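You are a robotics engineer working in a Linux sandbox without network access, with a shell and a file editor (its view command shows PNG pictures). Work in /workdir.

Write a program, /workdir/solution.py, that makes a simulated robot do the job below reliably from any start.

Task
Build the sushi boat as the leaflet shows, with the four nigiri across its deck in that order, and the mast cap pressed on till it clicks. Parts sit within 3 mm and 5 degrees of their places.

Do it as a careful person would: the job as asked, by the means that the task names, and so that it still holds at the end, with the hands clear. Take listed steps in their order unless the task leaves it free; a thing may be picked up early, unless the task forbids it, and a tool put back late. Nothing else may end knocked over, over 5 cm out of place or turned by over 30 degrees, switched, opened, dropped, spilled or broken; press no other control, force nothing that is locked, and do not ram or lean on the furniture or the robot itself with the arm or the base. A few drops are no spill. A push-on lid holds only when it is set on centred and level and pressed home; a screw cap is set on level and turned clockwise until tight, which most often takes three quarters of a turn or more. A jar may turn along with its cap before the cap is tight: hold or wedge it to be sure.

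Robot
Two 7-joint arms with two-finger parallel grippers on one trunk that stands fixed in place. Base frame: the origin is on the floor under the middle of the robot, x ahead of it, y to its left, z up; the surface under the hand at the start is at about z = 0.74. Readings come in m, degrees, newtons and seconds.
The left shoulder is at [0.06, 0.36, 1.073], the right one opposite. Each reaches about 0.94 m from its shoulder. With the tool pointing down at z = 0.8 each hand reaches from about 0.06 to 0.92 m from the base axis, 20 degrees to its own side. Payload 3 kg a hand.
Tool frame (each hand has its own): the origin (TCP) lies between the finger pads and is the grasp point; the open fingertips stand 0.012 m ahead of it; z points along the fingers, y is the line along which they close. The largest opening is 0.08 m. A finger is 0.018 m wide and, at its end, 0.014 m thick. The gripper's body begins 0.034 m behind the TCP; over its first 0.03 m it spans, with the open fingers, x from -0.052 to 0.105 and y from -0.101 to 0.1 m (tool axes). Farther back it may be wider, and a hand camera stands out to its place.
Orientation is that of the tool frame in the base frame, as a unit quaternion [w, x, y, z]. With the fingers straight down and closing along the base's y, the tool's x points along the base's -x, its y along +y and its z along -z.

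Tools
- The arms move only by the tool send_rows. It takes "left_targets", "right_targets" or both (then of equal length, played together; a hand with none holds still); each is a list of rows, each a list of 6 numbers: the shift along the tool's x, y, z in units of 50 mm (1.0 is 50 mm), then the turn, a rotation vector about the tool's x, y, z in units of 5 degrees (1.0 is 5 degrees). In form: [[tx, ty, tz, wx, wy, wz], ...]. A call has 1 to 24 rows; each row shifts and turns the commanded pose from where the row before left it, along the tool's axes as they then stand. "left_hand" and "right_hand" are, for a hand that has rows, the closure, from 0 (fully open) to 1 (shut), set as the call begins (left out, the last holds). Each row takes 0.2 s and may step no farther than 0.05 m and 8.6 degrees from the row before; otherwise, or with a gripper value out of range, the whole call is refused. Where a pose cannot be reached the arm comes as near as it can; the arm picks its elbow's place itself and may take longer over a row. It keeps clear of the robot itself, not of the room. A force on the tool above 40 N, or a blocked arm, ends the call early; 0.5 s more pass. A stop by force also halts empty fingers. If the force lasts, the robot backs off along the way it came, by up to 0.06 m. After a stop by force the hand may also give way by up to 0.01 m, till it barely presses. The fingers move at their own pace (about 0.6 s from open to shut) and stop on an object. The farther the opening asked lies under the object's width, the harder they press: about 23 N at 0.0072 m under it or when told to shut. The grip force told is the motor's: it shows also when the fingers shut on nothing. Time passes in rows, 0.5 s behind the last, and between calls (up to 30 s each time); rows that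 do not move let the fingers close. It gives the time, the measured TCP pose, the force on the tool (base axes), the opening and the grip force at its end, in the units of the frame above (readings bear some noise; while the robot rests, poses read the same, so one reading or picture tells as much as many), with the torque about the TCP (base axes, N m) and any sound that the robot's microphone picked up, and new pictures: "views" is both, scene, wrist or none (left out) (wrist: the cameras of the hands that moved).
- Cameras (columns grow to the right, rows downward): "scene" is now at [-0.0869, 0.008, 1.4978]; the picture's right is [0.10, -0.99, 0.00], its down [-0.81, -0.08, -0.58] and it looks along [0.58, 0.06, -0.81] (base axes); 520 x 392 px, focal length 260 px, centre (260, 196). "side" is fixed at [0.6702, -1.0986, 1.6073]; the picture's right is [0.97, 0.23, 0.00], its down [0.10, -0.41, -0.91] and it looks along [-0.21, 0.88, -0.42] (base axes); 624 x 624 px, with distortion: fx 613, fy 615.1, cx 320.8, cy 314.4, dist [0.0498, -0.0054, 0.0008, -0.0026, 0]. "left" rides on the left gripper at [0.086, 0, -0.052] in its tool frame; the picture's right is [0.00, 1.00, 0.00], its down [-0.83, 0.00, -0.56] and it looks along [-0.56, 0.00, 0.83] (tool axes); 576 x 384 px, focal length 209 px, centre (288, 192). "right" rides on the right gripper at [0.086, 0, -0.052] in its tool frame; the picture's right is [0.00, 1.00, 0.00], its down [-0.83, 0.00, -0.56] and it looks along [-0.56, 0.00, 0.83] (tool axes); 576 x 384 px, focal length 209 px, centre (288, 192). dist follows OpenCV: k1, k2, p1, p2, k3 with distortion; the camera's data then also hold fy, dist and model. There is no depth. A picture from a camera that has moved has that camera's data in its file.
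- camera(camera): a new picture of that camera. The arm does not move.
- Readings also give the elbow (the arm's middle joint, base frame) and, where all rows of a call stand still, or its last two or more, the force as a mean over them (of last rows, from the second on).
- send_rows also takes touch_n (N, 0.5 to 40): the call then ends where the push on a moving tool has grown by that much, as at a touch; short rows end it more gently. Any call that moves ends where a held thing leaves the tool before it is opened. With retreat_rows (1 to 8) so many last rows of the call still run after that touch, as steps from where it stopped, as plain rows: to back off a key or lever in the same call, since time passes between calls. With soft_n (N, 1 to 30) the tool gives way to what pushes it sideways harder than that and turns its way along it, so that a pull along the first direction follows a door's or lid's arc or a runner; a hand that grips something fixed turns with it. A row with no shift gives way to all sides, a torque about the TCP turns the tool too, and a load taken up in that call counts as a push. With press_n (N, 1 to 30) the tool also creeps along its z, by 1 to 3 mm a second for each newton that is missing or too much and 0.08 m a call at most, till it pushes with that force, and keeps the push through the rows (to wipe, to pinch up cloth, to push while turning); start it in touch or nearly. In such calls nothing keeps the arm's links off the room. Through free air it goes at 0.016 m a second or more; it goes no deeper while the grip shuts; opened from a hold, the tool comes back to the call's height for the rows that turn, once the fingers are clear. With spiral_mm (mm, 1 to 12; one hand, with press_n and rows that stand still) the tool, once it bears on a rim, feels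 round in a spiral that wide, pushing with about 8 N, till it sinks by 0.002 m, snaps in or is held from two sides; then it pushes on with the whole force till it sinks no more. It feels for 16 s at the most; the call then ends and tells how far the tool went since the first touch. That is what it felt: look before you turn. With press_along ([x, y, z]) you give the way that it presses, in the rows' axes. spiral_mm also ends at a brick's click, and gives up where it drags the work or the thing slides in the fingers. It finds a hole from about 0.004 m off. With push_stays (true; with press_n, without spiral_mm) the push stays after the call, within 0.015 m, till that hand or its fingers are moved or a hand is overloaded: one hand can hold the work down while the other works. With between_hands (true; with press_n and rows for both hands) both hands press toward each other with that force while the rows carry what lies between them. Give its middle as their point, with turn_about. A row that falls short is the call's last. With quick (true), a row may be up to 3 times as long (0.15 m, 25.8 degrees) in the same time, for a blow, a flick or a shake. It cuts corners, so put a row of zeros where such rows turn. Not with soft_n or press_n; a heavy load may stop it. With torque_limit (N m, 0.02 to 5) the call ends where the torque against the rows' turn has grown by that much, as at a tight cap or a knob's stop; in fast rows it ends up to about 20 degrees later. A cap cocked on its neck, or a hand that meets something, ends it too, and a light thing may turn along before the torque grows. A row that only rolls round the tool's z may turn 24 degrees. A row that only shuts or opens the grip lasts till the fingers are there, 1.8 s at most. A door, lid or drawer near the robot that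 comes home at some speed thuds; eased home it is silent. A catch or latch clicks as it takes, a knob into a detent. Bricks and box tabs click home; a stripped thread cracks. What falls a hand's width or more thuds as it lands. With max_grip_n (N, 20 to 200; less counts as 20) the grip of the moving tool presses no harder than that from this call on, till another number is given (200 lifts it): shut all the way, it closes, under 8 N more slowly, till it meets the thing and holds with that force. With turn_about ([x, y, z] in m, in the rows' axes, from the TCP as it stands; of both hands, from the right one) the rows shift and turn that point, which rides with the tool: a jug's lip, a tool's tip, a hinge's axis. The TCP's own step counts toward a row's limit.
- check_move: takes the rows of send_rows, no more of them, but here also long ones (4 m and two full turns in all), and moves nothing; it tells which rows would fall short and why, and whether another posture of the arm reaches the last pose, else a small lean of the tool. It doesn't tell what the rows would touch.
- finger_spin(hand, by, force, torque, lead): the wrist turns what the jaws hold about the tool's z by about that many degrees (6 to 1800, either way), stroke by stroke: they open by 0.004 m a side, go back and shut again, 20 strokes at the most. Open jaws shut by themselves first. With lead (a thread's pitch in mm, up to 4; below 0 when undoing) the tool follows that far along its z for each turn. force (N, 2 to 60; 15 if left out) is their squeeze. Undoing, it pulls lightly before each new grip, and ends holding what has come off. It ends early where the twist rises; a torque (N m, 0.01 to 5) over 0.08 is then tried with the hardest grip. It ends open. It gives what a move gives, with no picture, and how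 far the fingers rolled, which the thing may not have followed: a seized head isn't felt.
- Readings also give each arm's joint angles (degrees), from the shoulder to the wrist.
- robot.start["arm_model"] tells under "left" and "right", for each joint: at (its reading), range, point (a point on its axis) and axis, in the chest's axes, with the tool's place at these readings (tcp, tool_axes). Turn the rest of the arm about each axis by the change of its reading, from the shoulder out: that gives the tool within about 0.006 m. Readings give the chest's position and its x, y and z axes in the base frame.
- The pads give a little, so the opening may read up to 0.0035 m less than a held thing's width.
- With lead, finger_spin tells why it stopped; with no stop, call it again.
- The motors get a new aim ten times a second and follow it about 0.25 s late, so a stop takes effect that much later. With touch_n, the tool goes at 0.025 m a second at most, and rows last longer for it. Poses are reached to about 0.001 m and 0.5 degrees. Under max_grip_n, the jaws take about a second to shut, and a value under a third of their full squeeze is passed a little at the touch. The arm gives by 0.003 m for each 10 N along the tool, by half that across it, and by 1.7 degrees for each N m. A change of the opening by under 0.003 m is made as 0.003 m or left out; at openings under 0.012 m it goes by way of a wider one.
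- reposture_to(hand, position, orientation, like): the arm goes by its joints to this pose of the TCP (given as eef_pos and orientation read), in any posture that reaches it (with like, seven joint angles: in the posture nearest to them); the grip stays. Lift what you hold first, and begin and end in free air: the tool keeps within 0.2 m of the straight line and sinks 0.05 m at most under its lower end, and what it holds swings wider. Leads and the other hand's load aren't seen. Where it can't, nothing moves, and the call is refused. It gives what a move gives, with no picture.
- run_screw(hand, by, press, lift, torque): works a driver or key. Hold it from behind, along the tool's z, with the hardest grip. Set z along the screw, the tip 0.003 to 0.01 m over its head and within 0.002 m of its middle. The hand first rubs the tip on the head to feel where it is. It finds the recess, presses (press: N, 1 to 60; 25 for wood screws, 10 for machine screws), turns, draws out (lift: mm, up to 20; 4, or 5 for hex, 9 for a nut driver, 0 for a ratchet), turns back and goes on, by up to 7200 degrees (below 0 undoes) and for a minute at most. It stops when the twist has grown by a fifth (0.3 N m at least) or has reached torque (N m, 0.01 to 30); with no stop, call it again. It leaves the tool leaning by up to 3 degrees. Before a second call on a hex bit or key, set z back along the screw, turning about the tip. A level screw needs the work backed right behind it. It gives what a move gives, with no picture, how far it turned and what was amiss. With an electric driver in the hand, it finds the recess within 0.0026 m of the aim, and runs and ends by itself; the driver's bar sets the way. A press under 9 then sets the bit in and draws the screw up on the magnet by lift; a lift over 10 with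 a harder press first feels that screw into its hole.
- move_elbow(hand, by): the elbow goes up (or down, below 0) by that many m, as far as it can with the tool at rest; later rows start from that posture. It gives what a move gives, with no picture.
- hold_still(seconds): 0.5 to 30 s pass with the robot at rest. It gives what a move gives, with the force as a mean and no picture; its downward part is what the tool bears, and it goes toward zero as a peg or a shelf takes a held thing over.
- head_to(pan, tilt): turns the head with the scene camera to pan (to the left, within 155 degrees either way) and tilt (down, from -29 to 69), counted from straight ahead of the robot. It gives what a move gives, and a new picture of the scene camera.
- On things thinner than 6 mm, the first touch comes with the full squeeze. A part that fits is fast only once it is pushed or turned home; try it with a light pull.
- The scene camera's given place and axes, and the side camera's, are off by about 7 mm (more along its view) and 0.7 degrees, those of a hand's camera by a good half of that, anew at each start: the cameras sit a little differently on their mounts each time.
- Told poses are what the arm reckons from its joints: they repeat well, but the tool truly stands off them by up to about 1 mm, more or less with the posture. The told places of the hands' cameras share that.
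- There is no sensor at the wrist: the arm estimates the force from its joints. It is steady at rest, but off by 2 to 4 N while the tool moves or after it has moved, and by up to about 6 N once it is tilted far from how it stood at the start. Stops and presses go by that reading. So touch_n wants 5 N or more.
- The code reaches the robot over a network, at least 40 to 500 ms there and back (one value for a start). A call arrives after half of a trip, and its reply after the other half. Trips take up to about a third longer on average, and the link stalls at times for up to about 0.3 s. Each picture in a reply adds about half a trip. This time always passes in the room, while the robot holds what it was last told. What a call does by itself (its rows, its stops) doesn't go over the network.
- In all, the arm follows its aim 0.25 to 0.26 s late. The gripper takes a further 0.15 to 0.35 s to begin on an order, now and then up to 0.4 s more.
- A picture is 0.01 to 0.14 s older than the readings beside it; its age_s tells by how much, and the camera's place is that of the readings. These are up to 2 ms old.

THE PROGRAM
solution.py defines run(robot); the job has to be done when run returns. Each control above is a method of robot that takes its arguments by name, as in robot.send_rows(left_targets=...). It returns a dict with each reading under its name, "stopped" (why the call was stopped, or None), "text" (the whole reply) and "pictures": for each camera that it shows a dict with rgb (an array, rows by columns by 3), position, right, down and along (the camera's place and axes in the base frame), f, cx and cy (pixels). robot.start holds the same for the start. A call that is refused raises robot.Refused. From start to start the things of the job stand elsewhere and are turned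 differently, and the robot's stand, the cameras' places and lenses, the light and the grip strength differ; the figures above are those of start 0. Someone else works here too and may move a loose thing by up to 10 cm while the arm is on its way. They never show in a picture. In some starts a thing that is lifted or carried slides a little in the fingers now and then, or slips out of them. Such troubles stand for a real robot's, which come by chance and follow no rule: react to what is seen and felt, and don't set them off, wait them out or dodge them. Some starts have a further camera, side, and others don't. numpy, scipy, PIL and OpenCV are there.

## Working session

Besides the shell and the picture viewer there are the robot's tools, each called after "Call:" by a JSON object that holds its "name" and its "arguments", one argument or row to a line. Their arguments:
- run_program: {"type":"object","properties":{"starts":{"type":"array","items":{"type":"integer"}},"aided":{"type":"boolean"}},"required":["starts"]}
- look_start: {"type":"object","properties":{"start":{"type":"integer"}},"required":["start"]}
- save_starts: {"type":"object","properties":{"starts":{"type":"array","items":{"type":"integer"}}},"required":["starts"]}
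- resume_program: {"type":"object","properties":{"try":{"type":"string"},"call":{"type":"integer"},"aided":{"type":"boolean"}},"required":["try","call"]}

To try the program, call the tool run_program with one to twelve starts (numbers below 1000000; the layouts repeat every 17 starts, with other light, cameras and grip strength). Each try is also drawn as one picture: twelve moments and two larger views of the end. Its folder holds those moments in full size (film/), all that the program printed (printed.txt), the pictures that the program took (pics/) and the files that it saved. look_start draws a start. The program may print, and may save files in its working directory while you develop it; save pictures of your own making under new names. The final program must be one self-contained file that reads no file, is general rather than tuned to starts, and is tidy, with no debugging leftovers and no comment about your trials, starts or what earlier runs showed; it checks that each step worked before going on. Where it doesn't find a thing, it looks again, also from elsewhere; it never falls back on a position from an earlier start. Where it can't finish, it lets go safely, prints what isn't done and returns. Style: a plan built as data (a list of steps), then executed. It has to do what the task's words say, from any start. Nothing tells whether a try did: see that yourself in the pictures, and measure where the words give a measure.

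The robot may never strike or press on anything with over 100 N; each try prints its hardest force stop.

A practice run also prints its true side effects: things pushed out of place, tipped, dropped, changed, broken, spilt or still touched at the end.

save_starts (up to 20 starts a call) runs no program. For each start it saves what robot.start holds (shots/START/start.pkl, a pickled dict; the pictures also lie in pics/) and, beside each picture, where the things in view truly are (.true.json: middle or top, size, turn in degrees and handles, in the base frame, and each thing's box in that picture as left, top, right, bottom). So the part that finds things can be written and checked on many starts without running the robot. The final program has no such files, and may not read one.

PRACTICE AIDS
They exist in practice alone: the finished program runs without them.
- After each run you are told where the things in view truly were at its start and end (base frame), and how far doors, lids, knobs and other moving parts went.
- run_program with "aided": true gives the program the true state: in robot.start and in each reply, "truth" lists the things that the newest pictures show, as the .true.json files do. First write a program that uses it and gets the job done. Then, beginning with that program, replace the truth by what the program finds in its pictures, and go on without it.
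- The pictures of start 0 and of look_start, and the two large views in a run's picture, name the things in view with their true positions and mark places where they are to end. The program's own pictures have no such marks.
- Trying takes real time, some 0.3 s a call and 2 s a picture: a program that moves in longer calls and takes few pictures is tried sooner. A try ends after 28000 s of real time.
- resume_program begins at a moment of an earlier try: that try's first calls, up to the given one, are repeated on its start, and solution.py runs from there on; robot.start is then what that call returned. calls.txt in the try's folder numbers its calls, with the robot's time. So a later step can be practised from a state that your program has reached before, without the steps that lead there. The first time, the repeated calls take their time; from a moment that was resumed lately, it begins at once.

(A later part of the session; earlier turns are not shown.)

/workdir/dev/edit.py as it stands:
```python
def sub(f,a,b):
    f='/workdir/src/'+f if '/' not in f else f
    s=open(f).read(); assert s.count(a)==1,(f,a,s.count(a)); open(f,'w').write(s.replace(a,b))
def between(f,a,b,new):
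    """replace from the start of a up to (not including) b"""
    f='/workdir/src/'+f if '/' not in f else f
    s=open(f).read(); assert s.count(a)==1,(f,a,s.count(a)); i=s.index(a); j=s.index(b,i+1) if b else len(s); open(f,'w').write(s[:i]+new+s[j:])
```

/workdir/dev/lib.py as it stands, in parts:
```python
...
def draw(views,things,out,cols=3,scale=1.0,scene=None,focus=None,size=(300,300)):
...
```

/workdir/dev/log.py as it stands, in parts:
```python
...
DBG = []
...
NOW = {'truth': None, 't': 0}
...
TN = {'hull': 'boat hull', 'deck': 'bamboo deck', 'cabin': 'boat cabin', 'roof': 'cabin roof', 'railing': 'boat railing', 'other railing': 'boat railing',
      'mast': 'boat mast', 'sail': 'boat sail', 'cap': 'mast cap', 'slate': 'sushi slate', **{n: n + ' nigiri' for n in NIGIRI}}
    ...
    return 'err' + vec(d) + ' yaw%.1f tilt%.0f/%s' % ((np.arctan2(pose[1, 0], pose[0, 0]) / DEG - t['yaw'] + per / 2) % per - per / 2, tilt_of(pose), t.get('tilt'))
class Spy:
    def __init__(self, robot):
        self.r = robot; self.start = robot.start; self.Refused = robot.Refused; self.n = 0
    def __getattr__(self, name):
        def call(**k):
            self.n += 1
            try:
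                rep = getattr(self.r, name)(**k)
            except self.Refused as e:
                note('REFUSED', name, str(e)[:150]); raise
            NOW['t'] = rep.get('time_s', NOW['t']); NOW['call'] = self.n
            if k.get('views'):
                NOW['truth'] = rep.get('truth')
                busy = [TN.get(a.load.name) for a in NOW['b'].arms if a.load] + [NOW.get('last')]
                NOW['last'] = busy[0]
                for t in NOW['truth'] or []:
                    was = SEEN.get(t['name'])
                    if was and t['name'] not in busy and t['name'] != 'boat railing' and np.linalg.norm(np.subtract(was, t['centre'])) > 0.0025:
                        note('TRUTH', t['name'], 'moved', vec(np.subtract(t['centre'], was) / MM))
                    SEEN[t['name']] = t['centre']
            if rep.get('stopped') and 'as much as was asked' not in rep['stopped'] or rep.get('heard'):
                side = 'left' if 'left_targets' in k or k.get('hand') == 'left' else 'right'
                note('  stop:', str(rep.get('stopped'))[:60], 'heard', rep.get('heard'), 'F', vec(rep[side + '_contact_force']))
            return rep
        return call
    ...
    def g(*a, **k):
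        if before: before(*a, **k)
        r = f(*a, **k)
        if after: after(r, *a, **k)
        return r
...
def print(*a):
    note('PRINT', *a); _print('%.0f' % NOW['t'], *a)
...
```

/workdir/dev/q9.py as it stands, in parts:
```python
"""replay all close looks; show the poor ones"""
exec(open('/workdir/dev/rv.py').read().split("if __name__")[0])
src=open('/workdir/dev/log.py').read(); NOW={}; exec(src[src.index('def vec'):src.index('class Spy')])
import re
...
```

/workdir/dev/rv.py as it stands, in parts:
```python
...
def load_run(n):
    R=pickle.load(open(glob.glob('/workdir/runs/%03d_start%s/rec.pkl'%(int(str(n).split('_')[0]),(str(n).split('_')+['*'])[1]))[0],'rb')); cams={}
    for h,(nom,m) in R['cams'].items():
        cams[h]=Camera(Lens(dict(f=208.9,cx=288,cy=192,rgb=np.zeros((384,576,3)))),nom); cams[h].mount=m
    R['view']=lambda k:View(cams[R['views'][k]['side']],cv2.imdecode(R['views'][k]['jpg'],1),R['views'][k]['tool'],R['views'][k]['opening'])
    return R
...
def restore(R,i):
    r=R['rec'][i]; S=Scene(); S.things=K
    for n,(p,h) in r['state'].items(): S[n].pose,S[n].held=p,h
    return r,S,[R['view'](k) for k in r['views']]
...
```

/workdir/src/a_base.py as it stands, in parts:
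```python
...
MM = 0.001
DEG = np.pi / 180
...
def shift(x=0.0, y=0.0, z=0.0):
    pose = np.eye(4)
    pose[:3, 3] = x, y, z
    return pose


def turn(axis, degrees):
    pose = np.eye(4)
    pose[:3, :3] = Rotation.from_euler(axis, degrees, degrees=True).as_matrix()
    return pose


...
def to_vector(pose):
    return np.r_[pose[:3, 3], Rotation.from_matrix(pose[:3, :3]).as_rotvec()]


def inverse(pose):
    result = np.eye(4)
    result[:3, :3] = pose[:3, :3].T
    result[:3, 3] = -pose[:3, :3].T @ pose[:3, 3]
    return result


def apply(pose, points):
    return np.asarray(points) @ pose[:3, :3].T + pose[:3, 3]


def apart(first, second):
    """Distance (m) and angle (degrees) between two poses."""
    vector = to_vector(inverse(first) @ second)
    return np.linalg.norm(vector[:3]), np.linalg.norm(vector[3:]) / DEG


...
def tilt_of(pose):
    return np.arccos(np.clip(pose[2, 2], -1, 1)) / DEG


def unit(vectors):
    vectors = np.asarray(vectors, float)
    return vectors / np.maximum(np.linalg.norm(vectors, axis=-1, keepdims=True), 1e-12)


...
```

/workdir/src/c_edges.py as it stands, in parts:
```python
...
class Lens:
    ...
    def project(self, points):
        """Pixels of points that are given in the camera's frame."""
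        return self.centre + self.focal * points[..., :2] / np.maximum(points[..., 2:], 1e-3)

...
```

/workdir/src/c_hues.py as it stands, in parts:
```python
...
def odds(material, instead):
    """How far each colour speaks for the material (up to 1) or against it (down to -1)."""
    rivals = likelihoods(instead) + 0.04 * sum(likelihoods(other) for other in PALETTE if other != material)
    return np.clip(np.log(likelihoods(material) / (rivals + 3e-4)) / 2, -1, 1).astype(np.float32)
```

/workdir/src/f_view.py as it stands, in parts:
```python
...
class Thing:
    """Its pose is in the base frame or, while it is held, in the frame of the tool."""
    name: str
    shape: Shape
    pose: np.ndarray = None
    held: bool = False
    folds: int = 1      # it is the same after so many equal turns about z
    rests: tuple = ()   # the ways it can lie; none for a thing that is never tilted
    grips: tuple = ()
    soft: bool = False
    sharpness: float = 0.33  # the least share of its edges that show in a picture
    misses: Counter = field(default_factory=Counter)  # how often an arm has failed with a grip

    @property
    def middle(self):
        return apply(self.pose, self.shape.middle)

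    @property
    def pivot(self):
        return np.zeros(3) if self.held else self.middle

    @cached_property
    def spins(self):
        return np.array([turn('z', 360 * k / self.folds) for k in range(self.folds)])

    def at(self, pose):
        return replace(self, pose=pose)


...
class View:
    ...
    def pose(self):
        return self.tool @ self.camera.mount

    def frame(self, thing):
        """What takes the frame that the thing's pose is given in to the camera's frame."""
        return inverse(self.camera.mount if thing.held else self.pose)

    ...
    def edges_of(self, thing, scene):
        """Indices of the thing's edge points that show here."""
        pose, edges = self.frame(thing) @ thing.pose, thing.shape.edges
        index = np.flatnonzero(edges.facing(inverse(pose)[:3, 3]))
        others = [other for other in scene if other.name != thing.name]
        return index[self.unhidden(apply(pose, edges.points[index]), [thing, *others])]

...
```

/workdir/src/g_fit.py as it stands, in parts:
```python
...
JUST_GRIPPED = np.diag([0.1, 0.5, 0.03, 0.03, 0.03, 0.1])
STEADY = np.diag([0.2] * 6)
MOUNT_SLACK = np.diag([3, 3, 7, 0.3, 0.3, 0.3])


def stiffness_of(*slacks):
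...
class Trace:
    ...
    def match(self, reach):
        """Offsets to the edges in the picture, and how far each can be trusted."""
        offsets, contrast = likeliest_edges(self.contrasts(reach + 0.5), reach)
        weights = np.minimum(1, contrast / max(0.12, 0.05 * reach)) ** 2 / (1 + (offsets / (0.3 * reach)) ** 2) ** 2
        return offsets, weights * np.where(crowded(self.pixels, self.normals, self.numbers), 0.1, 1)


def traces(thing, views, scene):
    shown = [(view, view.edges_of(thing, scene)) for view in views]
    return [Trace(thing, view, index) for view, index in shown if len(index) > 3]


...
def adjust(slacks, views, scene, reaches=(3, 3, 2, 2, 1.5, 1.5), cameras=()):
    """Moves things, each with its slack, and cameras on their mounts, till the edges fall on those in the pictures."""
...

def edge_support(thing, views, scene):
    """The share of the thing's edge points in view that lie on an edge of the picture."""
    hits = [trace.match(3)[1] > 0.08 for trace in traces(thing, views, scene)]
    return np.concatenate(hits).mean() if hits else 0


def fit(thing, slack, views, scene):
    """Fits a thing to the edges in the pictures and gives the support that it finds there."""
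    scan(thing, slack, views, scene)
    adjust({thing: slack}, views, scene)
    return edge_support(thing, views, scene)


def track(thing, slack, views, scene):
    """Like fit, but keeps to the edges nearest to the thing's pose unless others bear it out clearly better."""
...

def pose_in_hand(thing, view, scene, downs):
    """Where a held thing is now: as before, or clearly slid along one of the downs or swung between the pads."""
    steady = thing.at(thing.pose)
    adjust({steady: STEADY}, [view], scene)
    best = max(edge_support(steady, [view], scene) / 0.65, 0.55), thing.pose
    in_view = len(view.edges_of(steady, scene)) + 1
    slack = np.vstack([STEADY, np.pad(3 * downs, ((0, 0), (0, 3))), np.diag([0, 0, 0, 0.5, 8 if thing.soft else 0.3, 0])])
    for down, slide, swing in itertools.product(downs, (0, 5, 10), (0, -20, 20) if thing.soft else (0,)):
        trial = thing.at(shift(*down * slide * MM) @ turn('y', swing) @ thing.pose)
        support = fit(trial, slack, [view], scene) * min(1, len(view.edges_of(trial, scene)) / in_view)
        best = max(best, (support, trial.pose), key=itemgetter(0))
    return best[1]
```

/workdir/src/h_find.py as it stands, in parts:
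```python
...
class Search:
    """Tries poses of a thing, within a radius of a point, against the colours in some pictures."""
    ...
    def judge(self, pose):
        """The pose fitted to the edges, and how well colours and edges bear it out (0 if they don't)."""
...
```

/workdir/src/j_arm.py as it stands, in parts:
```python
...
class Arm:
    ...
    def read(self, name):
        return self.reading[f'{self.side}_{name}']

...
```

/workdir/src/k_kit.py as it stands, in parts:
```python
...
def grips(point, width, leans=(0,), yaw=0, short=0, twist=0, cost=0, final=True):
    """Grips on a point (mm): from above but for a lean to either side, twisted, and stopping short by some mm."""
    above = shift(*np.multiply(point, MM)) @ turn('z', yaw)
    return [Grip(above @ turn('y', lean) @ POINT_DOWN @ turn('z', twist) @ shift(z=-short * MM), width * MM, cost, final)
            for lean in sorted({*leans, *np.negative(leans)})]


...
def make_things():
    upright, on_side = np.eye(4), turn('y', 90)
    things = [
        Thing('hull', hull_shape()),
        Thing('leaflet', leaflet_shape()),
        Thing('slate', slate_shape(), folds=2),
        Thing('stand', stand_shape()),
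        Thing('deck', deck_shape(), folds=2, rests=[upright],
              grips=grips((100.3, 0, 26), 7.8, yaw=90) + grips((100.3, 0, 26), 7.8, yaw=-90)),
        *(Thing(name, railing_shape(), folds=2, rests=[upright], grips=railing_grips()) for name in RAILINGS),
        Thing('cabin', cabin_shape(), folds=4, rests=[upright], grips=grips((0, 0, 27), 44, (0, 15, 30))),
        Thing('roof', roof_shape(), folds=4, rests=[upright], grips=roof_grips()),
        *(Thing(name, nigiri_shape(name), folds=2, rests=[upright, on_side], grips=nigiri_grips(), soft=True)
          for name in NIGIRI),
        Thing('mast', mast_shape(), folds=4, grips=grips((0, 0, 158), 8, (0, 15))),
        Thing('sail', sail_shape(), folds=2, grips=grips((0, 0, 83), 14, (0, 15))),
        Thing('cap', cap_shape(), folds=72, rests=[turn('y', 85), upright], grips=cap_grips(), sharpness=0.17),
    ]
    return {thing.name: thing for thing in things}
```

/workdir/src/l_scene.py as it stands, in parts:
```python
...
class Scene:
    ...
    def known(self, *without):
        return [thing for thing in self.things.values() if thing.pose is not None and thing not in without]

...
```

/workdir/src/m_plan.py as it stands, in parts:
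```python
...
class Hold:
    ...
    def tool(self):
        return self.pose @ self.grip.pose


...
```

```bash
cd /workdir && export OMP_NUM_THREADS=1 OPENBLAS_NUM_THREADS=1 && cp -r src keep/src_028 && cat dev/q9.py && cat > dev/q10.py <<'E'
"""replay all in-hand estimates, chained: q10.py RUNs"""
exec(open('/workdir/dev/rv.py').read().split("if __name__")[0])
src=open('/workdir/dev/log.py').read(); NOW={}; exec(src[src.index('def vec'):src.index('class Spy')])
if os.environ.get('ALT'): exec(open(os.environ['ALT']).read())
for run in sys.argv[1:]:
    R=load_run(run); ref=None; out={}
    for i,r in enumerate(R['rec']):
        if r['kind']!='load': continue
        r,S,V=restore(R,i); t=S[r['name']]; v=V[-1]
        if r['ref']!=ref: ref=r['ref']; pose=t.pose; out[ref]=[t.name,i]; base=None
        if len(out[ref])>9: continue
        t.pose=pose; g=R['views'][min(ref,len(R['views'])-1)]['tool']
        downs=-np.array([v.tool[2,:3],g[2,:3]]); downs=downs[:1 if downs[0]@downs[1]>.97 else 2]
        s0=edge_support(t,[v],S.known()); p=pose_in_hand(t,v,S.known(),downs); took=p is not pose; pose=p
        m=apply(v.tool@p,t.shape.middle); c=[x for x in R['views'][r['views'][-1]]['truth'] or [] if x['name']==TN[t.name]]
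        if not c: continue
        c=min(c,key=lambda x:np.linalg.norm(m-x['centre'])); e=np.linalg.norm(m-c['centre'])/MM
        out[ref].append((e,abs(tilt_of(v.tool@p)-c['tilt']),s0,took))
    E=np.array([x[:3] for o in out.values() for x in o[2:]]); print(run,len(E),'median %.2f  >2.5mm %d  took %d  low-support %d'%(np.median(E[:,0]),(E[:,0]>2.5).sum(),sum(x[3] for o in out.values() for x in o[2:]),(E[:,2]<.35).sum()))
    for o in out.values():
        if any(x[0]>2.5 or x[1]>3.5 for x in o[2:]): print('    ',o[0],o[1],' '.join('%.1f/%.0f(%.0f)%s'%(x[0],x[1],100*x[2],'*'*x[3]) for x in o[2:]))
E
(time python dev/q10.py 25_10 25_4 25_8 26_4 26_6 27_10 > /tmp/a.txt 2>&1) 2>&1 | grep real & (python dev/q10.py 27_13 27_5 27_6 28_0 28_13 28_5 28_7 28_9 > /tmp/b.txt 2>&1); wait; cat /tmp/a.txt /tmp/b.txt
```

```text
"""replay all close looks; show the poor ones"""
exec(open('/workdir/dev/rv.py').read().split("if __name__")[0])
src=open('/workdir/dev/log.py').read(); NOW={}; exec(src[src.index('def vec'):src.index('class Spy')])
import re
for n in sys.argv[1:]:
    R=load_run(n); cnt=0; t0=time.time()
    for i,r in enumerate(R['rec']):
        if r['kind']!='spot' or len(r['views'])>4 or r['state'][r['name']][0] is None: continue
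        r,S,V=restore(R,i); t=S[r['name']]; NOW['truth']=R['views'][r['views'][-1]]['truth']; DBG.clear(); cnt+=1
        S.built=[x for x in S.known() if x.name not in('hull','slate','leaflet','stand') and not x.held and x.pose[2,3]>.775 and abs(apply(inverse(S['hull'].pose),x.middle)[1])<.07]
        m,o=S.as_built(t); p=find(m,V,o,(0,12,52) if t.rests else [0],t.middle,.14)
        e='NONE' if p is None else vs_truth(t,p); x=[float(a) for a in re.findall(r'-?\d+\.?\d*',e)]
        if len(x)<5 or np.linalg.norm(x[:3])>2.5 or (len(x)>5 and abs(x[4]-x[5])>5): print(n,i,t.name,e,flush=True)
    print(n,cnt,'looks %.0fs'%(time.time()-t0),flush=True)
real	1m57.841s
25_10 48 median 1.06  >2.5mm 4  took 6  low-support 5
     tuna 73 1.1/0(49)* 3.0/2(30)* 2.9/2(85) 3.4/2(74) 2.7/3(78)
25_4 39 median 1.03  >2.5mm 0  took 2  low-support 3
25_8 80 median 1.23  >2.5mm 4  took 5  low-support 12
     deck 15 1.0/1(30)* 1.1/1(82) 0.7/1(78) 1.4/1(67) 1.9/4(53) 2.3/4(56)* 2.3/3(55) 2.4/4(51)
     mackerel 132 1.1/2(52) 3.0/1(47)* 2.7/1(70) 2.5/1(60) 2.1/1(19)* 2.7/1(18)
     cap 190 1.3/0(26) 0.5/4(21) 1.0/3(29) 0.8/3(28) 1.3/4(29) 1.1/3(28) 1.1/3(28) 0.9/4(24)
26_4 65 median 1.03  >2.5mm 3  took 3  low-support 3
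     prawn 90 1.5/0(77) 2.7/7(59)*
     mackerel 112 1.3/6(33)* 2.2/6(44)
     mackerel 115 1.0/0(63) 389.5/0(32)
     cap 166 1.1/1(39) 0.8/2(37) 101.1/0(14)
26_6 63 median 0.75  >2.5mm 1  took 3  low-support 11
     cap 118 2.4/0(13) 2.7/0(18)
27_10 61 median 0.98  >2.5mm 1  took 0  low-support 5
     railing 29 1.3/0(73) 6.1/4(68)
     cap 147 0.5/0(28) 0.7/5(31) 0.8/5(33) 0.2/5(34) 1.2/5(30)
27_13 33 median 0.91  >2.5mm 0  took 2  low-support 1
27_5 61 median 0.94  >2.5mm 1  took 2  low-support 6
     tuna 72 1.9/1(66) 1.7/4(63)* 2.0/2(78) 2.3/2(67)
     cap 141 1.1/0(18) 0.4/2(23) 0.4/1(23) 0.3/1(22) 0.9/5(18) 3.2/55(18)
27_6 63 median 0.77  >2.5mm 1  took 3  low-support 10
     cap 113 2.5/0(21) 3.2/0(20)
     cap 147 1.7/7(16) 1.8/10(14)
28_0 11 median 11.49  >2.5mm 6  took 0  low-support 0
     railing 26 11.5/0(72) 12.0/0(79) 11.5/0(76) 11.7/0(71) 11.9/4(48) 12.8/4(57)
28_13 37 median 0.87  >2.5mm 0  took 3  low-support 2
28_5 58 median 0.79  >2.5mm 0  took 0  low-support 5
28_7 60 median 1.16  >2.5mm 2  took 1  low-support 5
     omelette 80 1.9/0(46) 2.9/1(39)* 2.0/1(78) 3.0/1(82)
     cap 154 1.1/0(16) 0.9/4(23) 0.7/4(28) 1.5/4(26) 0.5/4(25)
28_9 57 median 1.07  >2.5mm 9  took 1  low-support 8
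     roof 59 0.6/0(71) 6.8/0(24) 6.6/0(30) 6.7/0(26) 6.7/0(29) 6.8/0(30) 6.2/0(29) 6.7/0(28)
     mast 134 1.3/0(69) 1.6/0(83) 1.0/0(83) 1.5/0(78) 1.9/1(75) 2.5/2(76) 2.8/2(72) 2.9/2(71)
```

```bash
cd /workdir && export OMP_NUM_THREADS=1 OPENBLAS_NUM_THREADS=1 && python - <<'E'
exec(open('dev/edit.py').read())
print(open('dev/edit.py').read())
between('src/g_fit.py','def edge_support','def fit(','''def edge_support(thing, views, scene):
    """The share of the thing's edges in view that the pictures show; edges that run a way few others do count more."""
    found = traces(thing, views, scene)
    if not found:
        return 0
    across = unit(np.vstack([trace.by_thing[:, :3] for trace in found]))
    hits = np.concatenate([trace.match(3)[1] > 0.08 for trace in found])
    weights = (across @ np.linalg.inv(across.T @ across / len(across) + 0.02 * np.eye(3)) * across).sum(axis=1)
    return hits @ weights / weights.sum()


''')
E
sed -n '/def edge_support/,/^def track/p' src/g_fit.py
(python dev/q10.py 25_10 25_4 25_8 26_4 26_6 27_10 > /tmp/a.txt 2>&1) & (python dev/q10.py 27_13 27_5 27_6 28_0 28_13 28_5 28_7 28_9 > /tmp/b.txt 2>&1); wait; cat /tmp/a.txt /tmp/b.txt
```

```text
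def sub(f,a,b):
    f='/workdir/src/'+f if '/' not in f else f
    s=open(f).read(); assert s.count(a)==1,(f,a,s.count(a)); open(f,'w').write(s.replace(a,b))
def between(f,a,b,new):
    """replace from the start of a up to (not including) b"""
    f='/workdir/src/'+f if '/' not in f else f
    s=open(f).read(); assert s.count(a)==1,(f,a,s.count(a)); i=s.index(a); j=s.index(b,i+1) if b else len(s); open(f,'w').write(s[:i]+new+s[j:])

def edge_support(thing, views, scene):
    """The share of the thing's edges in view that the pictures show; edges that run a way few others do count more."""
    found = traces(thing, views, scene)
    if not found:
        return 0
    across = unit(np.vstack([trace.by_thing[:, :3] for trace in found]))
    hits = np.concatenate([trace.match(3)[1] > 0.08 for trace in found])
    weights = (across @ np.linalg.inv(across.T @ across / len(across) + 0.02 * np.eye(3)) * across).sum(axis=1)
    return hits @ weights / weights.sum()


def fit(thing, slack, views, scene):
    """Fits a thing to the edges in the pictures and gives the support that it finds there."""
    scan(thing, slack, views, scene)
    adjust({thing: slack}, views, scene)
    return edge_support(thing, views, scene)


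def track(thing, slack, views, scene):
25_10 48 median 1.01  >2.5mm 3  took 5  low-support 2
     tuna 73 1.1/0(42)* 2.4/3(28)* 2.3/2(95) 2.8/2(75) 2.1/3(87)
     prawn 106 0.4/0(72) 0.5/0(61) 0.6/0(61) 3.3/0(52)* 2.6/0(81)
25_4 39 median 1.03  >2.5mm 0  took 2  low-support 1
25_8 80 median 1.23  >2.5mm 5  took 10  low-support 12
     deck 15 1.0/1(31)* 1.1/1(82) 0.7/1(78) 1.4/1(69) 1.9/4(54) 2.3/4(59)* 2.3/3(59) 2.4/4(55)
     omelette 110 1.6/0(37) 1.2/0(34) 1.4/0(35) 3.5/1(46)* 3.6/1(89)
     mackerel 132 1.4/1(41)* 2.6/0(66) 2.0/0(54) 1.9/0(57) 2.7/1(21)* 3.2/2(42)
     cap 190 1.3/0(26) 0.5/4(22) 1.0/3(30) 0.8/3(29) 1.3/4(30) 1.1/3(29) 1.1/3(29) 0.9/4(24)
26_4 65 median 1.03  >2.5mm 3  took 3  low-support 3
     prawn 90 1.5/0(60) 2.7/7(40)*
     mackerel 112 1.3/6(34)* 2.2/6(44)
     mackerel 115 1.0/0(62) 389.5/0(35)
     cap 166 1.1/1(37) 0.8/2(39) 101.1/0(14)
26_6 63 median 0.83  >2.5mm 1  took 4  low-support 9
     cap 118 2.4/0(13) 2.7/0(18)
27_10 61 median 0.90  >2.5mm 3  took 2  low-support 3
     railing 29 1.3/0(60) 6.1/4(62)
     other railing 43 1.6/1(74) 2.1/0(59)* 2.4/1(94) 2.7/0(90) 3.2/0(99)
     cap 147 0.5/0(28) 0.7/5(34) 0.8/5(35) 0.2/5(36) 1.2/5(32)
27_13 33 median 0.91  >2.5mm 6  took 3  low-support 1
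     other railing 37 3.5/0(57)* 3.1/0(73) 2.7/0(82) 3.7/0(79) 3.6/0(71)
     tuna 71 0.5/0(61) 2.6/1(55)*
27_5 61 median 0.94  >2.5mm 3  took 3  low-support 6
     other railing 37 2.2/0(60) 2.0/1(63) 1.3/0(64)* 1.8/0(96) 2.2/0(97) 2.6/0(92) 2.6/1(91)
     cap 141 1.1/0(17) 0.4/2(25) 0.4/1(25) 0.3/1(24) 0.9/5(21) 3.2/55(19)
27_6 63 median 0.82  >2.5mm 6  took 4  low-support 10
     railing 26 2.0/0(64)* 2.2/0(70) 2.1/1(63) 2.3/0(74) 2.7/1(88)
     other railing 37 2.2/0(61)* 2.7/0(67) 2.5/0(71) 2.6/0(76) 3.2/0(67)
     cap 113 2.5/0(22) 3.2/0(22)
     cap 147 1.7/7(16) 1.8/10(14)
28_0 11 median 11.49  >2.5mm 6  took 0  low-support 1
     railing 26 11.5/0(50) 12.0/0(55) 11.5/0(53) 11.7/0(50) 11.9/4(34) 12.8/4(39)
28_13 37 median 0.87  >2.5mm 3  took 5  low-support 1
     railing 29 0.4/0(95) 1.0/0(68) 0.9/0(67) 0.8/1(67) 2.7/0(60)*
     omelette 90 0.6/0(59) 5.0/4(56)* 6.3/2(67)
28_5 58 median 0.79  >2.5mm 0  took 1  low-support 5
28_7 60 median 1.16  >2.5mm 2  took 1  low-support 5
     omelette 80 1.9/0(46) 3.0/1(37)* 2.2/0(78) 3.2/0(80)
     cap 154 1.1/0(17) 0.9/4(25) 0.7/4(30) 1.5/4(28) 0.5/4(26)
28_9 57 median 1.07  >2.5mm 12  took 2  low-support 8
     railing 26 1.9/0(51) 1.1/0(59) 3.9/1(53)* 3.2/0(75) 3.8/0(65)
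     roof 59 0.6/0(73) 6.8/0(26) 6.6/0(30) 6.7/0(28) 6.7/0(30) 6.8/0(30) 6.2/0(30) 6.7/0(30)
     mast 134 1.3/0(62) 1.6/0(72) 1.0/0(72) 1.5/0(68) 1.9/1(63) 2.5/2(61) 2.8/2(57) 2.9/2(55)
```

```bash
cd /workdir && for d in runs/02[6-8]_*; do awk '/INSERT/{n=$3} /PARK/{n="park"} /lowered True/{print n, $5, $9}' $d/log.txt; done | sort | awk '{a[$1]=a[$1]" "$3 ($2>1?"("$2")":"")} END{for(k in a) print k, a[k]}'; grep -A14 "INSERT railing" runs/027_start10/log.txt | head -22 | cut -c1-140
```

```text
other  -0.3 -0.5 -0.6 -0.6 -0.9 -0.9 -0.9 -0.9 -0.9 0.6 -1.2(3)
omelette  -0.0 -0.1 -0.4 0.1 0.3 0.4 0.6 0.7
cap  -0.0 -0.5 -11.4 0.1 0.5
tuna  -0.0 0.1 0.2 0.2 0.2 0.3 0.3 0.4 0.5 0.8
cabin  -0.1 -0.5 0.1 0.2 0.2 0.3 0.3 0.3 0.3 0.5
prawn  -0.0 0.1 0.3 0.5 0.5 0.6 0.6 1.1
mackerel  0.0 0.2 0.4 0.5 0.5 0.5 0.6 0.7
deck  -0.1 -0.1 -0.1 -0.2 -0.2 -0.2 -0.3 -0.4 -0.6 0.1 0.2 0.4
park  -0.0 -0.0 -0.1 -0.1 -0.1 -0.1 -0.2 -0.3 -0.3 -0.4 -0.6 0.0 0.0 0.1 0.1 0.1 0.1 0.2 0.2 0.4 0.4 0.6 0.6 0.6 1.2 2.2
mast  -0.5 -0.5 -0.5 -0.6 -0.7 -0.8 -1.1 3.0(7)
roof  -0.0 -0.2 -0.2 -0.3 0.0 0.1 0.1 0.2 0.2 0.2
sail  -0.4 -0.6 -0.7 -0.8 -1.1 -1.2 -1.3
railing  -0.0 -0.2 -0.4 -0.6 -0.6 -0.7 -1.0 -1.1 0.0 0.4 0.8 3.2
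 306.6 INSERT railing call 157
 318.0  #33 railing held 0.90 err[-1.3 -0.3 -1.0] yaw-0.2 tilt0/1
 318.0  #34 hull  0.82>0.98  [-0.7 -0.2 0.2 0.1 -0.1 -0.0] err[-0.4 -0.9 0.3] yaw-0.1 tilt0/0
 323.6  #35 railing held 0.92 err[-0.8 -0.1 -1.0] yaw-0.0 tilt0/2
 323.6  #36 hull  0.97>0.98  [0.1 0.1 0.1 0.0 -0.1 0.0] err[-0.3 -0.7 0.2] yaw-0.0 tilt0/0
 327.8  #37 railing held 0.91 err[-0.8 0.0 -0.7] yaw-0.1 tilt0/2
 327.8  #38 hull  0.98>0.98  [-0.1 -0.1 0.2 0.0 -0.1 -0.0] err[-0.4 -0.8 0.2] yaw-0.1 tilt0/0
 336.7  #39 railing held 0.88 err[-0.6 -0.6 -1.2] yaw0.1 tilt0/0
 336.7   lowered True pecks 1 at [0.3 0.9 -1.0 0.2 0.0 0.1]
 336.7 RELEASE railing F [-0.1 -0.4 -0.1]
 345.9  #40 hull  0.94>0.95  [0.1 -0.1 0.2 0.1 0.0 -0.0] err[-0.2 -0.9 0.3] yaw-0.1 tilt0/0
 345.9  #41 railing  0.68>0.97  [-0.4 0.1 -1.5 0.2 -0.1 0.0] err[0.1 -0.9 -0.7] yaw-0.1 tilt0/0
 345.9 IN PLACE railing
 345.9 APPROACH other railing right cost0.4 w12 open30 lean0 [0.0 0.0 22.0] call 181
 364.8  #42 spot other railing 2 views ratio1.10 sup0.94 moved1 err[-0.0 -0.8 0.4] yaw0.3 tilt0/0
```

```bash
cd /workdir && export OMP_NUM_THREADS=1 OPENBLAS_NUM_THREADS=1 && python - <<'E'
exec(open('dev/edit.py').read())
between('g_fit.py','def edge_support','def fit(','''def edge_support(thing, views, scene):
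    """The share of the thing's edges in view that the pictures show. Out of the hand, its ends count like its sides."""
    found = traces(thing, views, scene)
    if not found:
        return 0
    across = unit(np.vstack([trace.by_thing[:, :3] for trace in found]))
    rarity = (across @ np.linalg.inv(across.T @ across / len(across) + 0.02 * np.eye(3)) * across).sum(axis=1)
    hits = np.concatenate([trace.match(3)[1] > 0.08 for trace in found])
    return np.average(hits, weights=None if thing.held else rarity)


''')
between('g_fit.py','def pose_in_hand',None,'''def pose_in_hand(thing, view, scene, downs):
    """Where a held thing is now: as before, or clearly slid or swung between the pads, most likely downward."""
    steady = thing.at(thing.pose)
    adjust({steady: STEADY}, [view], scene)
    best = max(edge_support(steady, [view], scene) / 0.65, 0.55), thing.pose
    in_view = len(view.edges_of(steady, scene)) + 1
    sliding = np.vstack([STEADY, np.pad(3 * downs, ((0, 0), (0, 3))), np.diag([0, 0, 0, 0.5, 8 if thing.soft else 0.3, 0])])
    starts = [(shift(*down * slide * MM) @ turn('y', swing), sliding, 1)
              for down, slide, swing in itertools.product(downs, (0, 5, 10), (0, -20, 20) if thing.soft else (0,))]
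    starts += [(shift(x * MM), BETWEEN_PADS, 0.85) for x in (0, -5, 5)]
    for start, slack, trust in starts if best[0] < 1 else []:
        trial = thing.at(start @ thing.pose)
        support = trust * fit(trial, slack, [view], scene) * min(1, len(view.edges_of(trial, scene)) / in_view)
        best = max(best, (support, trial.pose), key=itemgetter(0))
    best = thing.at(best[1])
    if thing.hangs:
        track(best, HANGING, [view], scene)
    return best.pose
''')
sub('g_fit.py',"STEADY = np.diag([0.2] * 6)\n","STEADY = np.diag([0.2] * 6)\nBETWEEN_PADS = np.diag([4, 0.2, 4, 0.3, 5, 0.3])\nHANGING = np.diag([0.05, 0.05, 0.3, 0.1, 1.2, 0.1])\n")
sub('f_view.py',"    soft: bool = False\n","    soft: bool = False\n    hangs: bool = False  # so far below the fingers that the least swing counts\n")
sub('k_kit.py',"grips=grips((0, 0, 158), 8, (0, 15))),","grips=grips((0, 0, 158), 8, (0, 15)), hangs=True),")
s=open('dev/q10.py').read().replace("took=p is not pose","took=apart(p,pose)[0]>1.5*MM or apart(p,pose)[1]>2").replace("if len(out[ref])>9","if len(out[ref])>(40 if t.name=='mast' else 9)").replace("for x in o[2:]): print","for x in o[2:]) or o[0]=='mast': print")
open('dev/q10.py','w').write(s)
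E
(python dev/q10.py 25_10 25_4 25_8 26_4 26_6 27_10 > /tmp/a.txt 2>&1) & (python dev/q10.py 27_13 27_5 27_6 28_0 28_13 28_5 28_7 28_9 > /tmp/b.txt 2>&1); wait; cat /tmp/a.txt /tmp/b.txt | grep -v "  cap"
```

```text
25_10 48 median 1.06  >2.5mm 4  took 4  low-support 5
Traceback (most recent call last):
  File "/workdir/dev/q10.py", line 21, in <module>
    if any(x[0]>2.5 or x[1]>3.5 for x in o[2:]) or o[0]=='mast': print('    ',o[0],o[1],' '.join('%.1f/%.0f(%.0f)%s'%(x[0],x[1],100*x[2],'*'*x[3]) for x in o[2:]))
                                                                                        ~~~~~~~~^^^^^^^^^^^^^^^^^^^^^^^^^^^^^^^^^^^^^^^^^^^^^^^^^^^^^^^^^^^^^^^^^^
  File "/workdir/dev/q10.py", line 21, in <genexpr>
    if any(x[0]>2.5 or x[1]>3.5 for x in o[2:]) or o[0]=='mast': print('    ',o[0],o[1],' '.join('%.1f/%.0f(%.0f)%s'%(x[0],x[1],100*x[2],'*'*x[3]) for x in o[2:]))
                                                                                                                                         ~~~^~~~~
TypeError: can't multiply sequence by non-int of type 'numpy.bool'
27_13 33 median 0.91  >2.5mm 0  took 2  low-support 1
27_5 61 median 0.95  >2.5mm 1  took 1  low-support 6
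Traceback (most recent call last):
  File "/workdir/dev/q10.py", line 21, in <module>
    if any(x[0]>2.5 or x[1]>3.5 for x in o[2:]) or o[0]=='mast': print('    ',o[0],o[1],' '.join('%.1f/%.0f(%.0f)%s'%(x[0],x[1],100*x[2],'*'*x[3]) for x in o[2:]))
                                                                                        ~~~~~~~~^^^^^^^^^^^^^^^^^^^^^^^^^^^^^^^^^^^^^^^^^^^^^^^^^^^^^^^^^^^^^^^^^^
  File "/workdir/dev/q10.py", line 21, in <genexpr>
    if any(x[0]>2.5 or x[1]>3.5 for x in o[2:]) or o[0]=='mast': print('    ',o[0],o[1],' '.join('%.1f/%.0f(%.0f)%s'%(x[0],x[1],100*x[2],'*'*x[3]) for x in o[2:]))
                                                                                                                                         ~~~^~~~~
TypeError: can't multiply sequence by non-int of type 'numpy.bool'
```

```bash
cd /workdir && export OMP_NUM_THREADS=1 OPENBLAS_NUM_THREADS=1 && sed -i "s/'\*'\*x\[3\]/'*'*int(x[3])/" dev/q10.py
(python dev/q10.py 25_10 25_4 25_8 26_4 26_6 27_10 > /tmp/a.txt 2>&1) & (python dev/q10.py 27_13 27_5 27_6 28_0 28_13 28_5 28_7 28_9 > /tmp/b.txt 2>&1); wait; cat /tmp/a.txt /tmp/b.txt | grep -v "  cap"
```

```text
25_10 48 median 1.06  >2.5mm 4  took 4  low-support 5
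     tuna 73 1.1/0(49)* 3.0/2(30)* 2.9/2(85) 3.4/2(74) 2.7/3(78)
25_4 39 median 1.03  >2.5mm 0  took 0  low-support 3
25_8 82 median 1.24  >2.5mm 4  took 5  low-support 12
     deck 15 1.0/1(30)* 1.1/1(82) 0.7/1(78) 1.4/1(67) 1.9/4(53) 2.3/4(56) 2.3/3(55) 2.4/4(51)
     mackerel 132 1.1/2(52) 3.0/1(47)* 2.7/1(70) 2.5/1(60) 2.1/1(19)* 2.7/1(18)
     mast 155 1.4/0(78) 0.8/1(76) 1.3/1(80) 0.9/1(77) 0.7/0(79) 1.5/0(73)* 1.1/1(77) 0.4/0(79) 1.5/0(69) 1.1/0(76)
26_4 65 median 0.99  >2.5mm 3  took 2  low-support 3
     prawn 90 1.5/0(77) 2.7/7(59)*
     mackerel 112 1.3/6(33)* 2.2/6(44)
     mackerel 115 1.0/0(63) 389.5/0(32)
     mast 130 0.5/0(84) 0.8/0(83) 1.0/0(80) 0.8/0(79) 0.3/0(76)
26_6 63 median 0.75  >2.5mm 1  took 3  low-support 11
     mast 121 0.5/0(86) 0.6/0(81) 0.5/0(79) 0.6/0(77) 0.9/1(72)
27_10 61 median 0.86  >2.5mm 1  took 0  low-support 5
     railing 29 1.3/0(73) 6.1/4(68)
     mast 121 0.7/1(85) 0.5/0(82) 0.7/1(79) 0.8/1(80) 0.6/1(79)
27_13 33 median 0.91  >2.5mm 0  took 2  low-support 1
27_5 61 median 0.95  >2.5mm 1  took 1  low-support 6
     tuna 72 1.9/1(66) 1.7/4(63)* 2.0/2(78) 2.3/2(67)
     mast 115 0.7/0(85) 0.3/0(81) 1.0/1(81) 1.0/1(78) 1.2/0(76)
27_6 63 median 0.76  >2.5mm 1  took 3  low-support 10
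     mast 116 0.6/0(87)* 0.6/0(83) 0.8/0(82) 0.6/0(78) 1.0/1(74)
28_0 11 median 11.49  >2.5mm 6  took 0  low-support 0
     railing 26 11.5/0(72) 12.0/0(79) 11.5/0(76) 11.7/0(71) 11.9/4(48) 12.8/4(57)
28_13 37 median 0.87  >2.5mm 0  took 3  low-support 2
28_5 58 median 0.79  >2.5mm 1  took 2  low-support 5
     mast 113 2.0/2(78)* 3.4/2(73) 1.0/0(72)* 1.5/0(77) 1.8/0(78)
28_7 60 median 1.16  >2.5mm 2  took 1  low-support 5
     omelette 80 1.9/0(46) 2.9/1(39)* 2.0/1(78) 3.0/1(82)
     mast 113 0.6/0(85) 0.8/0(76) 0.7/0(74) 1.2/0(75) 1.4/0(70)
28_9 85 median 1.37  >2.5mm 3  took 17  low-support 2
     mast 134 1.5/0(69) 1.8/0(85) 1.5/1(85) 1.8/1(79) 1.8/1(75) 2.2/1(76) 2.5/2(76) 2.3/1(72) 3.0/2(71) 2.1/1(66)* 3.3/3(73) 3.4/2(63) 2.4/1(72)* 2.0/1(67)* 1.8/1(69)* 2.4/1(74) 1.4/1(73)* 1.7/1(77)* 1.5/1(70)* 1.6/2(80) 2.0/2(78) 1.8/2(78) 1.4/2(76)* 1.1/2(70)* 1.8/1(77) 2.1/1(71)* 2.0/2(77)* 2.3/3(78)* 2.3/2(79) 1.8/2(70) 1.6/2(69)* 2.3/2(71) 2.1/2(73) 2.3/3(65)* 1.9/2(73) 2.4/2(68)*
```

```bash
cd /workdir && export OMP_NUM_THREADS=1 OPENBLAS_NUM_THREADS=1 && cat > dev/ms3.py <<'E'
exec(open('/workdir/dev/rv.py').read().split("if __name__")[0])
if os.environ.get('ALT'): exec(open(os.environ['ALT']).read())
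R=load_run('28_9'); ims=[]; pose=None
for i in (139,141,142,143,144,145,146,147,148,149):
    r,S,V=restore(R,i); t=S['mast']; v=V[-1]; p0=t.pose if pose is None else p0
    t.pose=t.pose if pose is None else pose
    t.pose=pose=pose_in_hand(t,v,S.known(),-np.array([v.tool[2,:3]]))
    tr=next(x for x in R['views'][r['views'][0]]['truth'] if x['name']=='boat mast')
    print(i,(pose-p0)[:3,3]/MM,to_vector(pose@inverse(p0))[3:]/DEG,tr['tilt'],tr['centre'],apply(v.tool@pose,t.shape.middle)*1000,'foot-socket',(apply(inverse(v.tool),apply(S['hull'].pose,[.16,0,.014]))-pose[:3,3])/-MM)
    if i in (139,141,143,145,147,149):
        c=v.lens.project(apply(v.frame(t)@pose,[[0,0,0.04]]))[0]; s=8
        im=draw([v],[t],None,1,s,S.known())[::-1,::-1].copy(); ims.append(cv2.getRectSubPix(im,(260,760),(round(c[0]*s)+.5,round(c[1]*s+60)+.5))[::-1,::-1])
cv2.imwrite('v/d.png',np.hstack(ims))
E
python dev/ms3.py
```

```text
139 [-1.16  0.01  0.02] [-0.   -0.42 -0.  ] 0 [0.503, -0.14, 0.905] [ 502.32 -138.74  904.17] foot-socket [-1.08 -0.21 -7.7 ]
141 [-0.2   0.07  0.02] [-0.03 -0.07 -0.  ] 1 [0.502, -0.14, 0.896] [ 503.25 -138.75  895.77] foot-socket [ 0.65 -0.64  0.64]
142 [-0.75 -0.09 -0.07] [ 0.03 -0.27 -0.01] 2 [0.502, -0.14, 0.896] [ 503.77 -138.67  895.76] foot-socket [ 0.18 -0.12  0.63]
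143 [-0.94  0.01 -0.19] [-0.01 -0.34 -0.01] 2 [0.5, -0.139, 0.896] [ 502.19 -137.85  895.88] foot-socket [-0.39 -1.35  0.53]
144 [-1.68 -0.06 -0.28] [ 0.02 -0.6  -0.02] 2 [0.5, -0.14, 0.896] [ 502.09 -139.48  895.77] foot-socket [-1.7   0.78  0.63]
145 [-2.45  0.01 -0.4 ] [-0.01 -0.88 -0.02] 3 [0.5, -0.138, 0.897] [ 502.52 -137.09  895.88] foot-socket [-1.53 -2.39  0.53]
146 [-5.75 -0.06 -0.56] [ 0.02 -2.07 -0.02] 3 [0.498, -0.14, 0.897] [ 499.4  -139.4   895.89] foot-socket [-6.54  0.8   0.46]
147 [-5.79  0.03 -0.57] [-0.02 -2.09 -0.02] 4 [0.502, -0.139, 0.896] [ 504.31 -137.88  895.7 ] foot-socket [-1.57 -1.36  0.64]
148 [-8.69 -0.01 -0.73] [ 0.   -3.14 -0.03] 4 [0.496, -0.137, 0.897] [ 497.78 -136.5   895.6 ] foot-socket [-10.17  -2.22   0.69]
149 [-10.81  -0.08  -0.87] [ 0.02 -3.91 -0.03] 4 [0.498, -0.141, 0.897] [ 498.95 -139.92  895.66] foot-socket [-9.87  0.3   0.53]
```

View /workdir/v/d.png

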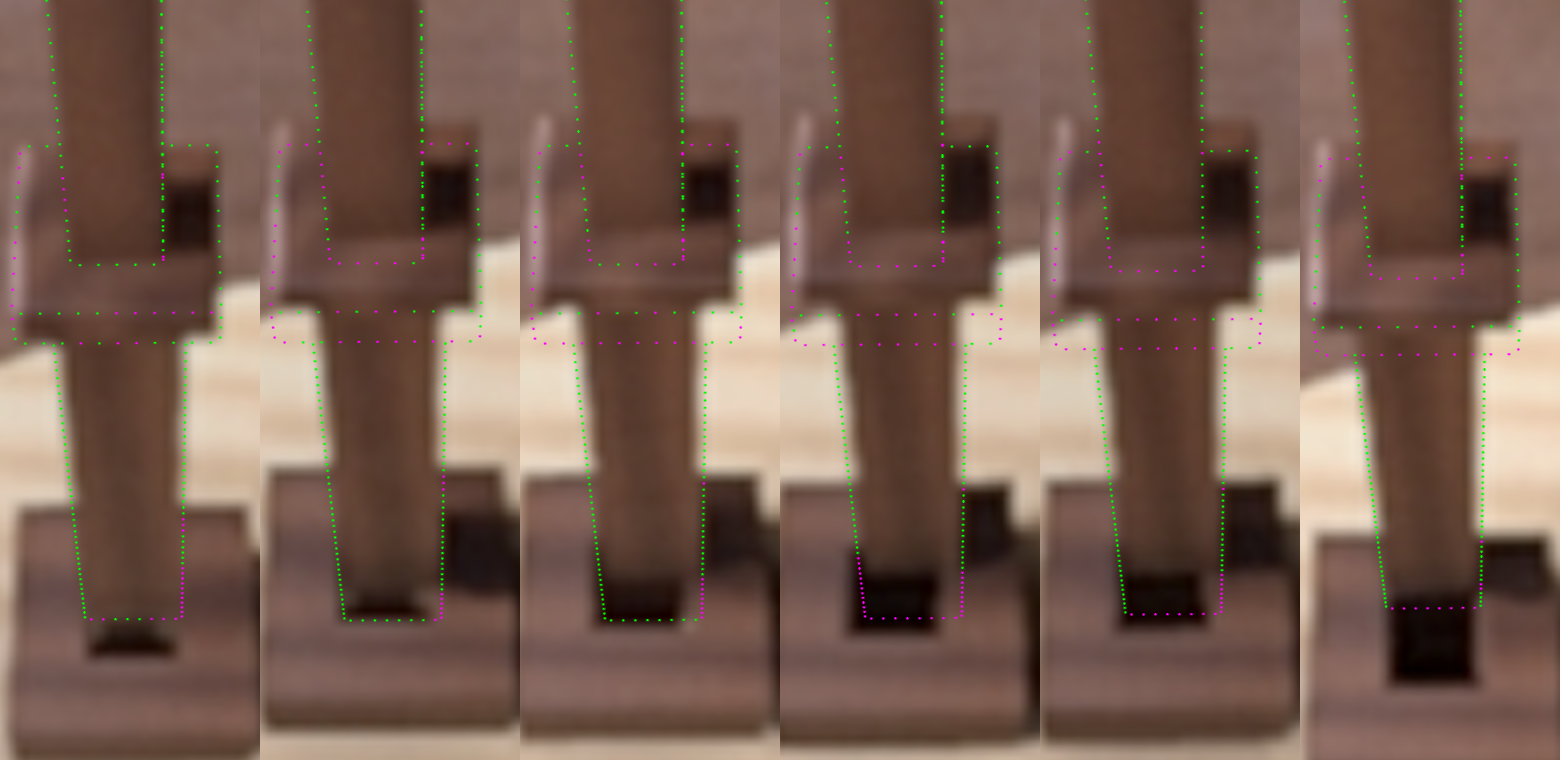

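```bash
cd /workdir && cat src/c_hues.py | cut -c1-170 && export OMP_NUM_THREADS=1 && python - <<'E'
exec(open('/workdir/dev/rv.py').read().split("if __name__")[0])
R=load_run('28_13'); r,S,V=restore(R,93); t=S['omelette']
for v in V:
    px=v.lens.project(apply(v.frame(t)@t.pose,np.array([[0,y,25.5-6.5*(y/29.8)**2] for y in (-22,-12,12,22)])*MM)).astype(int)
    c=v.rgb[px[:,1],px[:,0]]; print(c.tolist(),odds('omelette','table')[c//4@np.array([4096,64,1])])
s=Search(t,V,S.known(t),t.middle,.14); print(s.judge(t.pose)[1],DBG[-1][2:])
E
```

```text
# ---------------------------------------------------------------- colours

PALETTE = {
    'table': '231812 3d2b24 503930 55423e 664c42 725b57 6f656c 8f828e',
    'walnut': '221109 342628 543a30 6e5855 9b92a1',
    'pine': '77634a 9f886f bba994 c3ab8b e0c8ac dfcfc1 f8e6cc',
    'oak': '412413 7d5b41 9d765d a98b7f c6aeb2',
    'green': '5d6a3f 60753b 78904e 819878 8ea663 a6bdaa',
    'blue': '101220 29283e 1b2c59 343f6a 2c4a8c 7d91cc',
    'red': '5b110e 76322e 9a2521 a93b3c 9f5f6d dcb6d4',
    'tuna': '801922 782b2e a72733 bb384b b65465 b77e91',
    'prawn': '8d5450 b17674 d8786f de9898 e9b3ba f1cdd9',
    'omelette': '8a5c06 b4840c 826828 c2a026 c0a347 eecf41 fcec73 ebde99',
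    'mackerel': '4d5c75 637494 748bb2 889abb 98b1da bbd2f4',
    'rice': '7a7a83 98989e aeb2c3 c8c8cc eef1f8',
    'cloth': '882423 999398 b4b0b8 ccc9d2 eef1f8',
    'paper': '64646c 7a6d58 969aaa b2b2be ccd1e4 eef1f8',
    'slate': '303440 3f4659 484a57 545d73 78829f',
    'brass': '361c09 462803 6b4817 977845 a07c24 e8cc70 fff6dc',
}


def tone(rgb):
    """Colours as points in a space in which one unit is about what a material varies by."""
    logs = np.log(rgb + 16.0)
    chroma = logs[:, :2] - logs[:, 1:]
    size = np.linalg.norm(chroma, axis=1, keepdims=True) / 0.4 + 1e-6
    chroma = chroma * np.arcsinh(size) / size
    return np.c_[chroma @ [1, 1] / 0.12, chroma @ [1, -1] / 0.07, logs.mean(axis=1) / 0.17]


@lru_cache(maxsize=None)
def likelihoods(material):
    """How well each of 64 x 64 x 64 colours suits the material."""
    swatches = tone(np.array([list(bytes.fromhex(code)) for code in PALETTE[material].split()]))
    colours = tone(np.indices((64, 64, 64)).reshape(3, -1).T * 4 + 2)
    return np.mean([(1 + ((colours - swatch) ** 2).sum(axis=1) / 6) ** -4.5 for swatch in swatches], axis=0)


@lru_cache(maxsize=None)
def odds(material, instead):
    """How far each colour speaks for the material (up to 1) or against it (down to -1)."""
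    rivals = likelihoods(instead) + 0.04 * sum(likelihoods(other) for other in PALETTE if other != material)
    return np.clip(np.log(likelihoods(material) / (rivals + 3e-4)) / 2, -1, 1).astype(np.float32)
[[62, 37, 8], [49, 25, 1], [56, 31, 3], [61, 35, 6]] [-1. -1. -1. -1.]
[[52, 30, 3], [44, 22, 1], [53, 30, 4], [57, 33, 3]] [-1. -1. -1. -1.]
0.0 (np.float64(-0.030970023883205192), np.float64(0.3831174145901486), np.float64(0.5470365329745748))
```

```bash
cd /workdir && export OMP_NUM_THREADS=1 OPENBLAS_NUM_THREADS=1 && python - <<'E'
exec(open('dev/edit.py').read())
sub('c_hues.py',"'omelette': '8a5c06","'omelette': '382004 5e3c06 8a5c06")
sub('g_fit.py','''    best = thing.at(best[1])
    if thing.hangs:
        track(best, HANGING, [view], scene)
    return best.pose
''','''    return best[1]
''')
sub('g_fit.py',"    starts += [(shift(x * MM), BETWEEN_PADS, 0.85) for x in (0, -5, 5)]\n","    starts += [(shift(x * MM) @ turn('y', swing), BETWEEN_PADS, 0.85) for x, swing in ((-4, 0), (4, 0), (0, -10), (0, 10))]\n")
sub('g_fit.py',"0.3, 0.1, 1.2, 0.1]","0.3, 0.1, 3, 0.1]")
sub('k_kit.py',"grips=grips((0, 0, 83), 14, (0, 15))),","grips=grips((0, 0, 83), 14, (0, 15)), hangs=True),")
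E
cat > dev/ms.py <<'E'
exec(open('/workdir/dev/rv.py').read().split("if __name__")[0])
for run in sys.argv[1:]:
    R=load_run(run)
    for name in ('mast','sail'):
      for i,r in enumerate(R['rec']):
        if not(r['kind']=='refit' and r['name']=='hull' and len(r['views'])==5 and r['state'][name][1]): continue
        r,S,V=restore(R,i); m=S[name]; p0=m.pose; out=[]
        for n in (3,4,5):
            if n==3: m.pose=pose_in_hand(m,V[n-1],S.known(),-np.array([V[n-1].tool[2,:3]]))
            s=fit(m,HANGING,V[:n],S.known()); out.append('%s %.2f %.2f'%((m.pose-p0)[:3,3]/MM,to_vector(m.pose@inverse(p0))[4]/DEG,s))
        tr=next(x for x in R['views'][r['views'][-1]]['truth'] if x['name']=='boat '+name)
        print(run,name,i,' | '.join(out),'tilt %.1f/%d'%(tilt_of(V[-1].tool@m.pose),tr['tilt']))
E
python dev/ms.py 28_9 28_5 28_7 27_6 27_10 27_5 26_4 26_6 25_8
```

```text
28_9 mast 140 [-1.26  0.07  0.13] -0.46 0.82 | [-1.28  0.11  0.12] -0.46 0.83 | [-1.3   0.12  0.1 ] -0.47 0.82 tilt 0.6/0
28_9 mast 161 [-22.17   0.02  -1.01] -7.01 0.81 | [-22.23   0.01  -1.02] -7.03 0.82 | [-22.25  -0.    -1.04] -7.03 0.82 tilt 7.3/7
28_5 mast 119 [ 0.82 -0.17  0.74] 0.30 0.81 | [ 0.58 -0.22  1.19] 0.21 0.82 | [ 0.42 -0.24  1.22] 0.16 0.82 tilt 0.3/0
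28_5 sail 132 [-0.29  0.26  0.26] -0.20 0.87 | [-0.34  0.29  0.26] -0.22 0.87 | [-0.36  0.3   0.27] -0.22 0.87 tilt 0.4/0
28_7 mast 119 [-1.12 -0.03 -0.09] -0.40 0.78 | [-1.02  0.01 -0.07] -0.36 0.77 | [-0.95  0.04 -0.09] -0.34 0.76 tilt 0.2/0
28_7 sail 132 [-0.65 -0.28  0.43] -0.45 0.82 | [-0.6  -0.56  0.46] -0.42 0.85 | [-0.58 -0.66  0.47] -0.40 0.86 tilt 0.8/1
```

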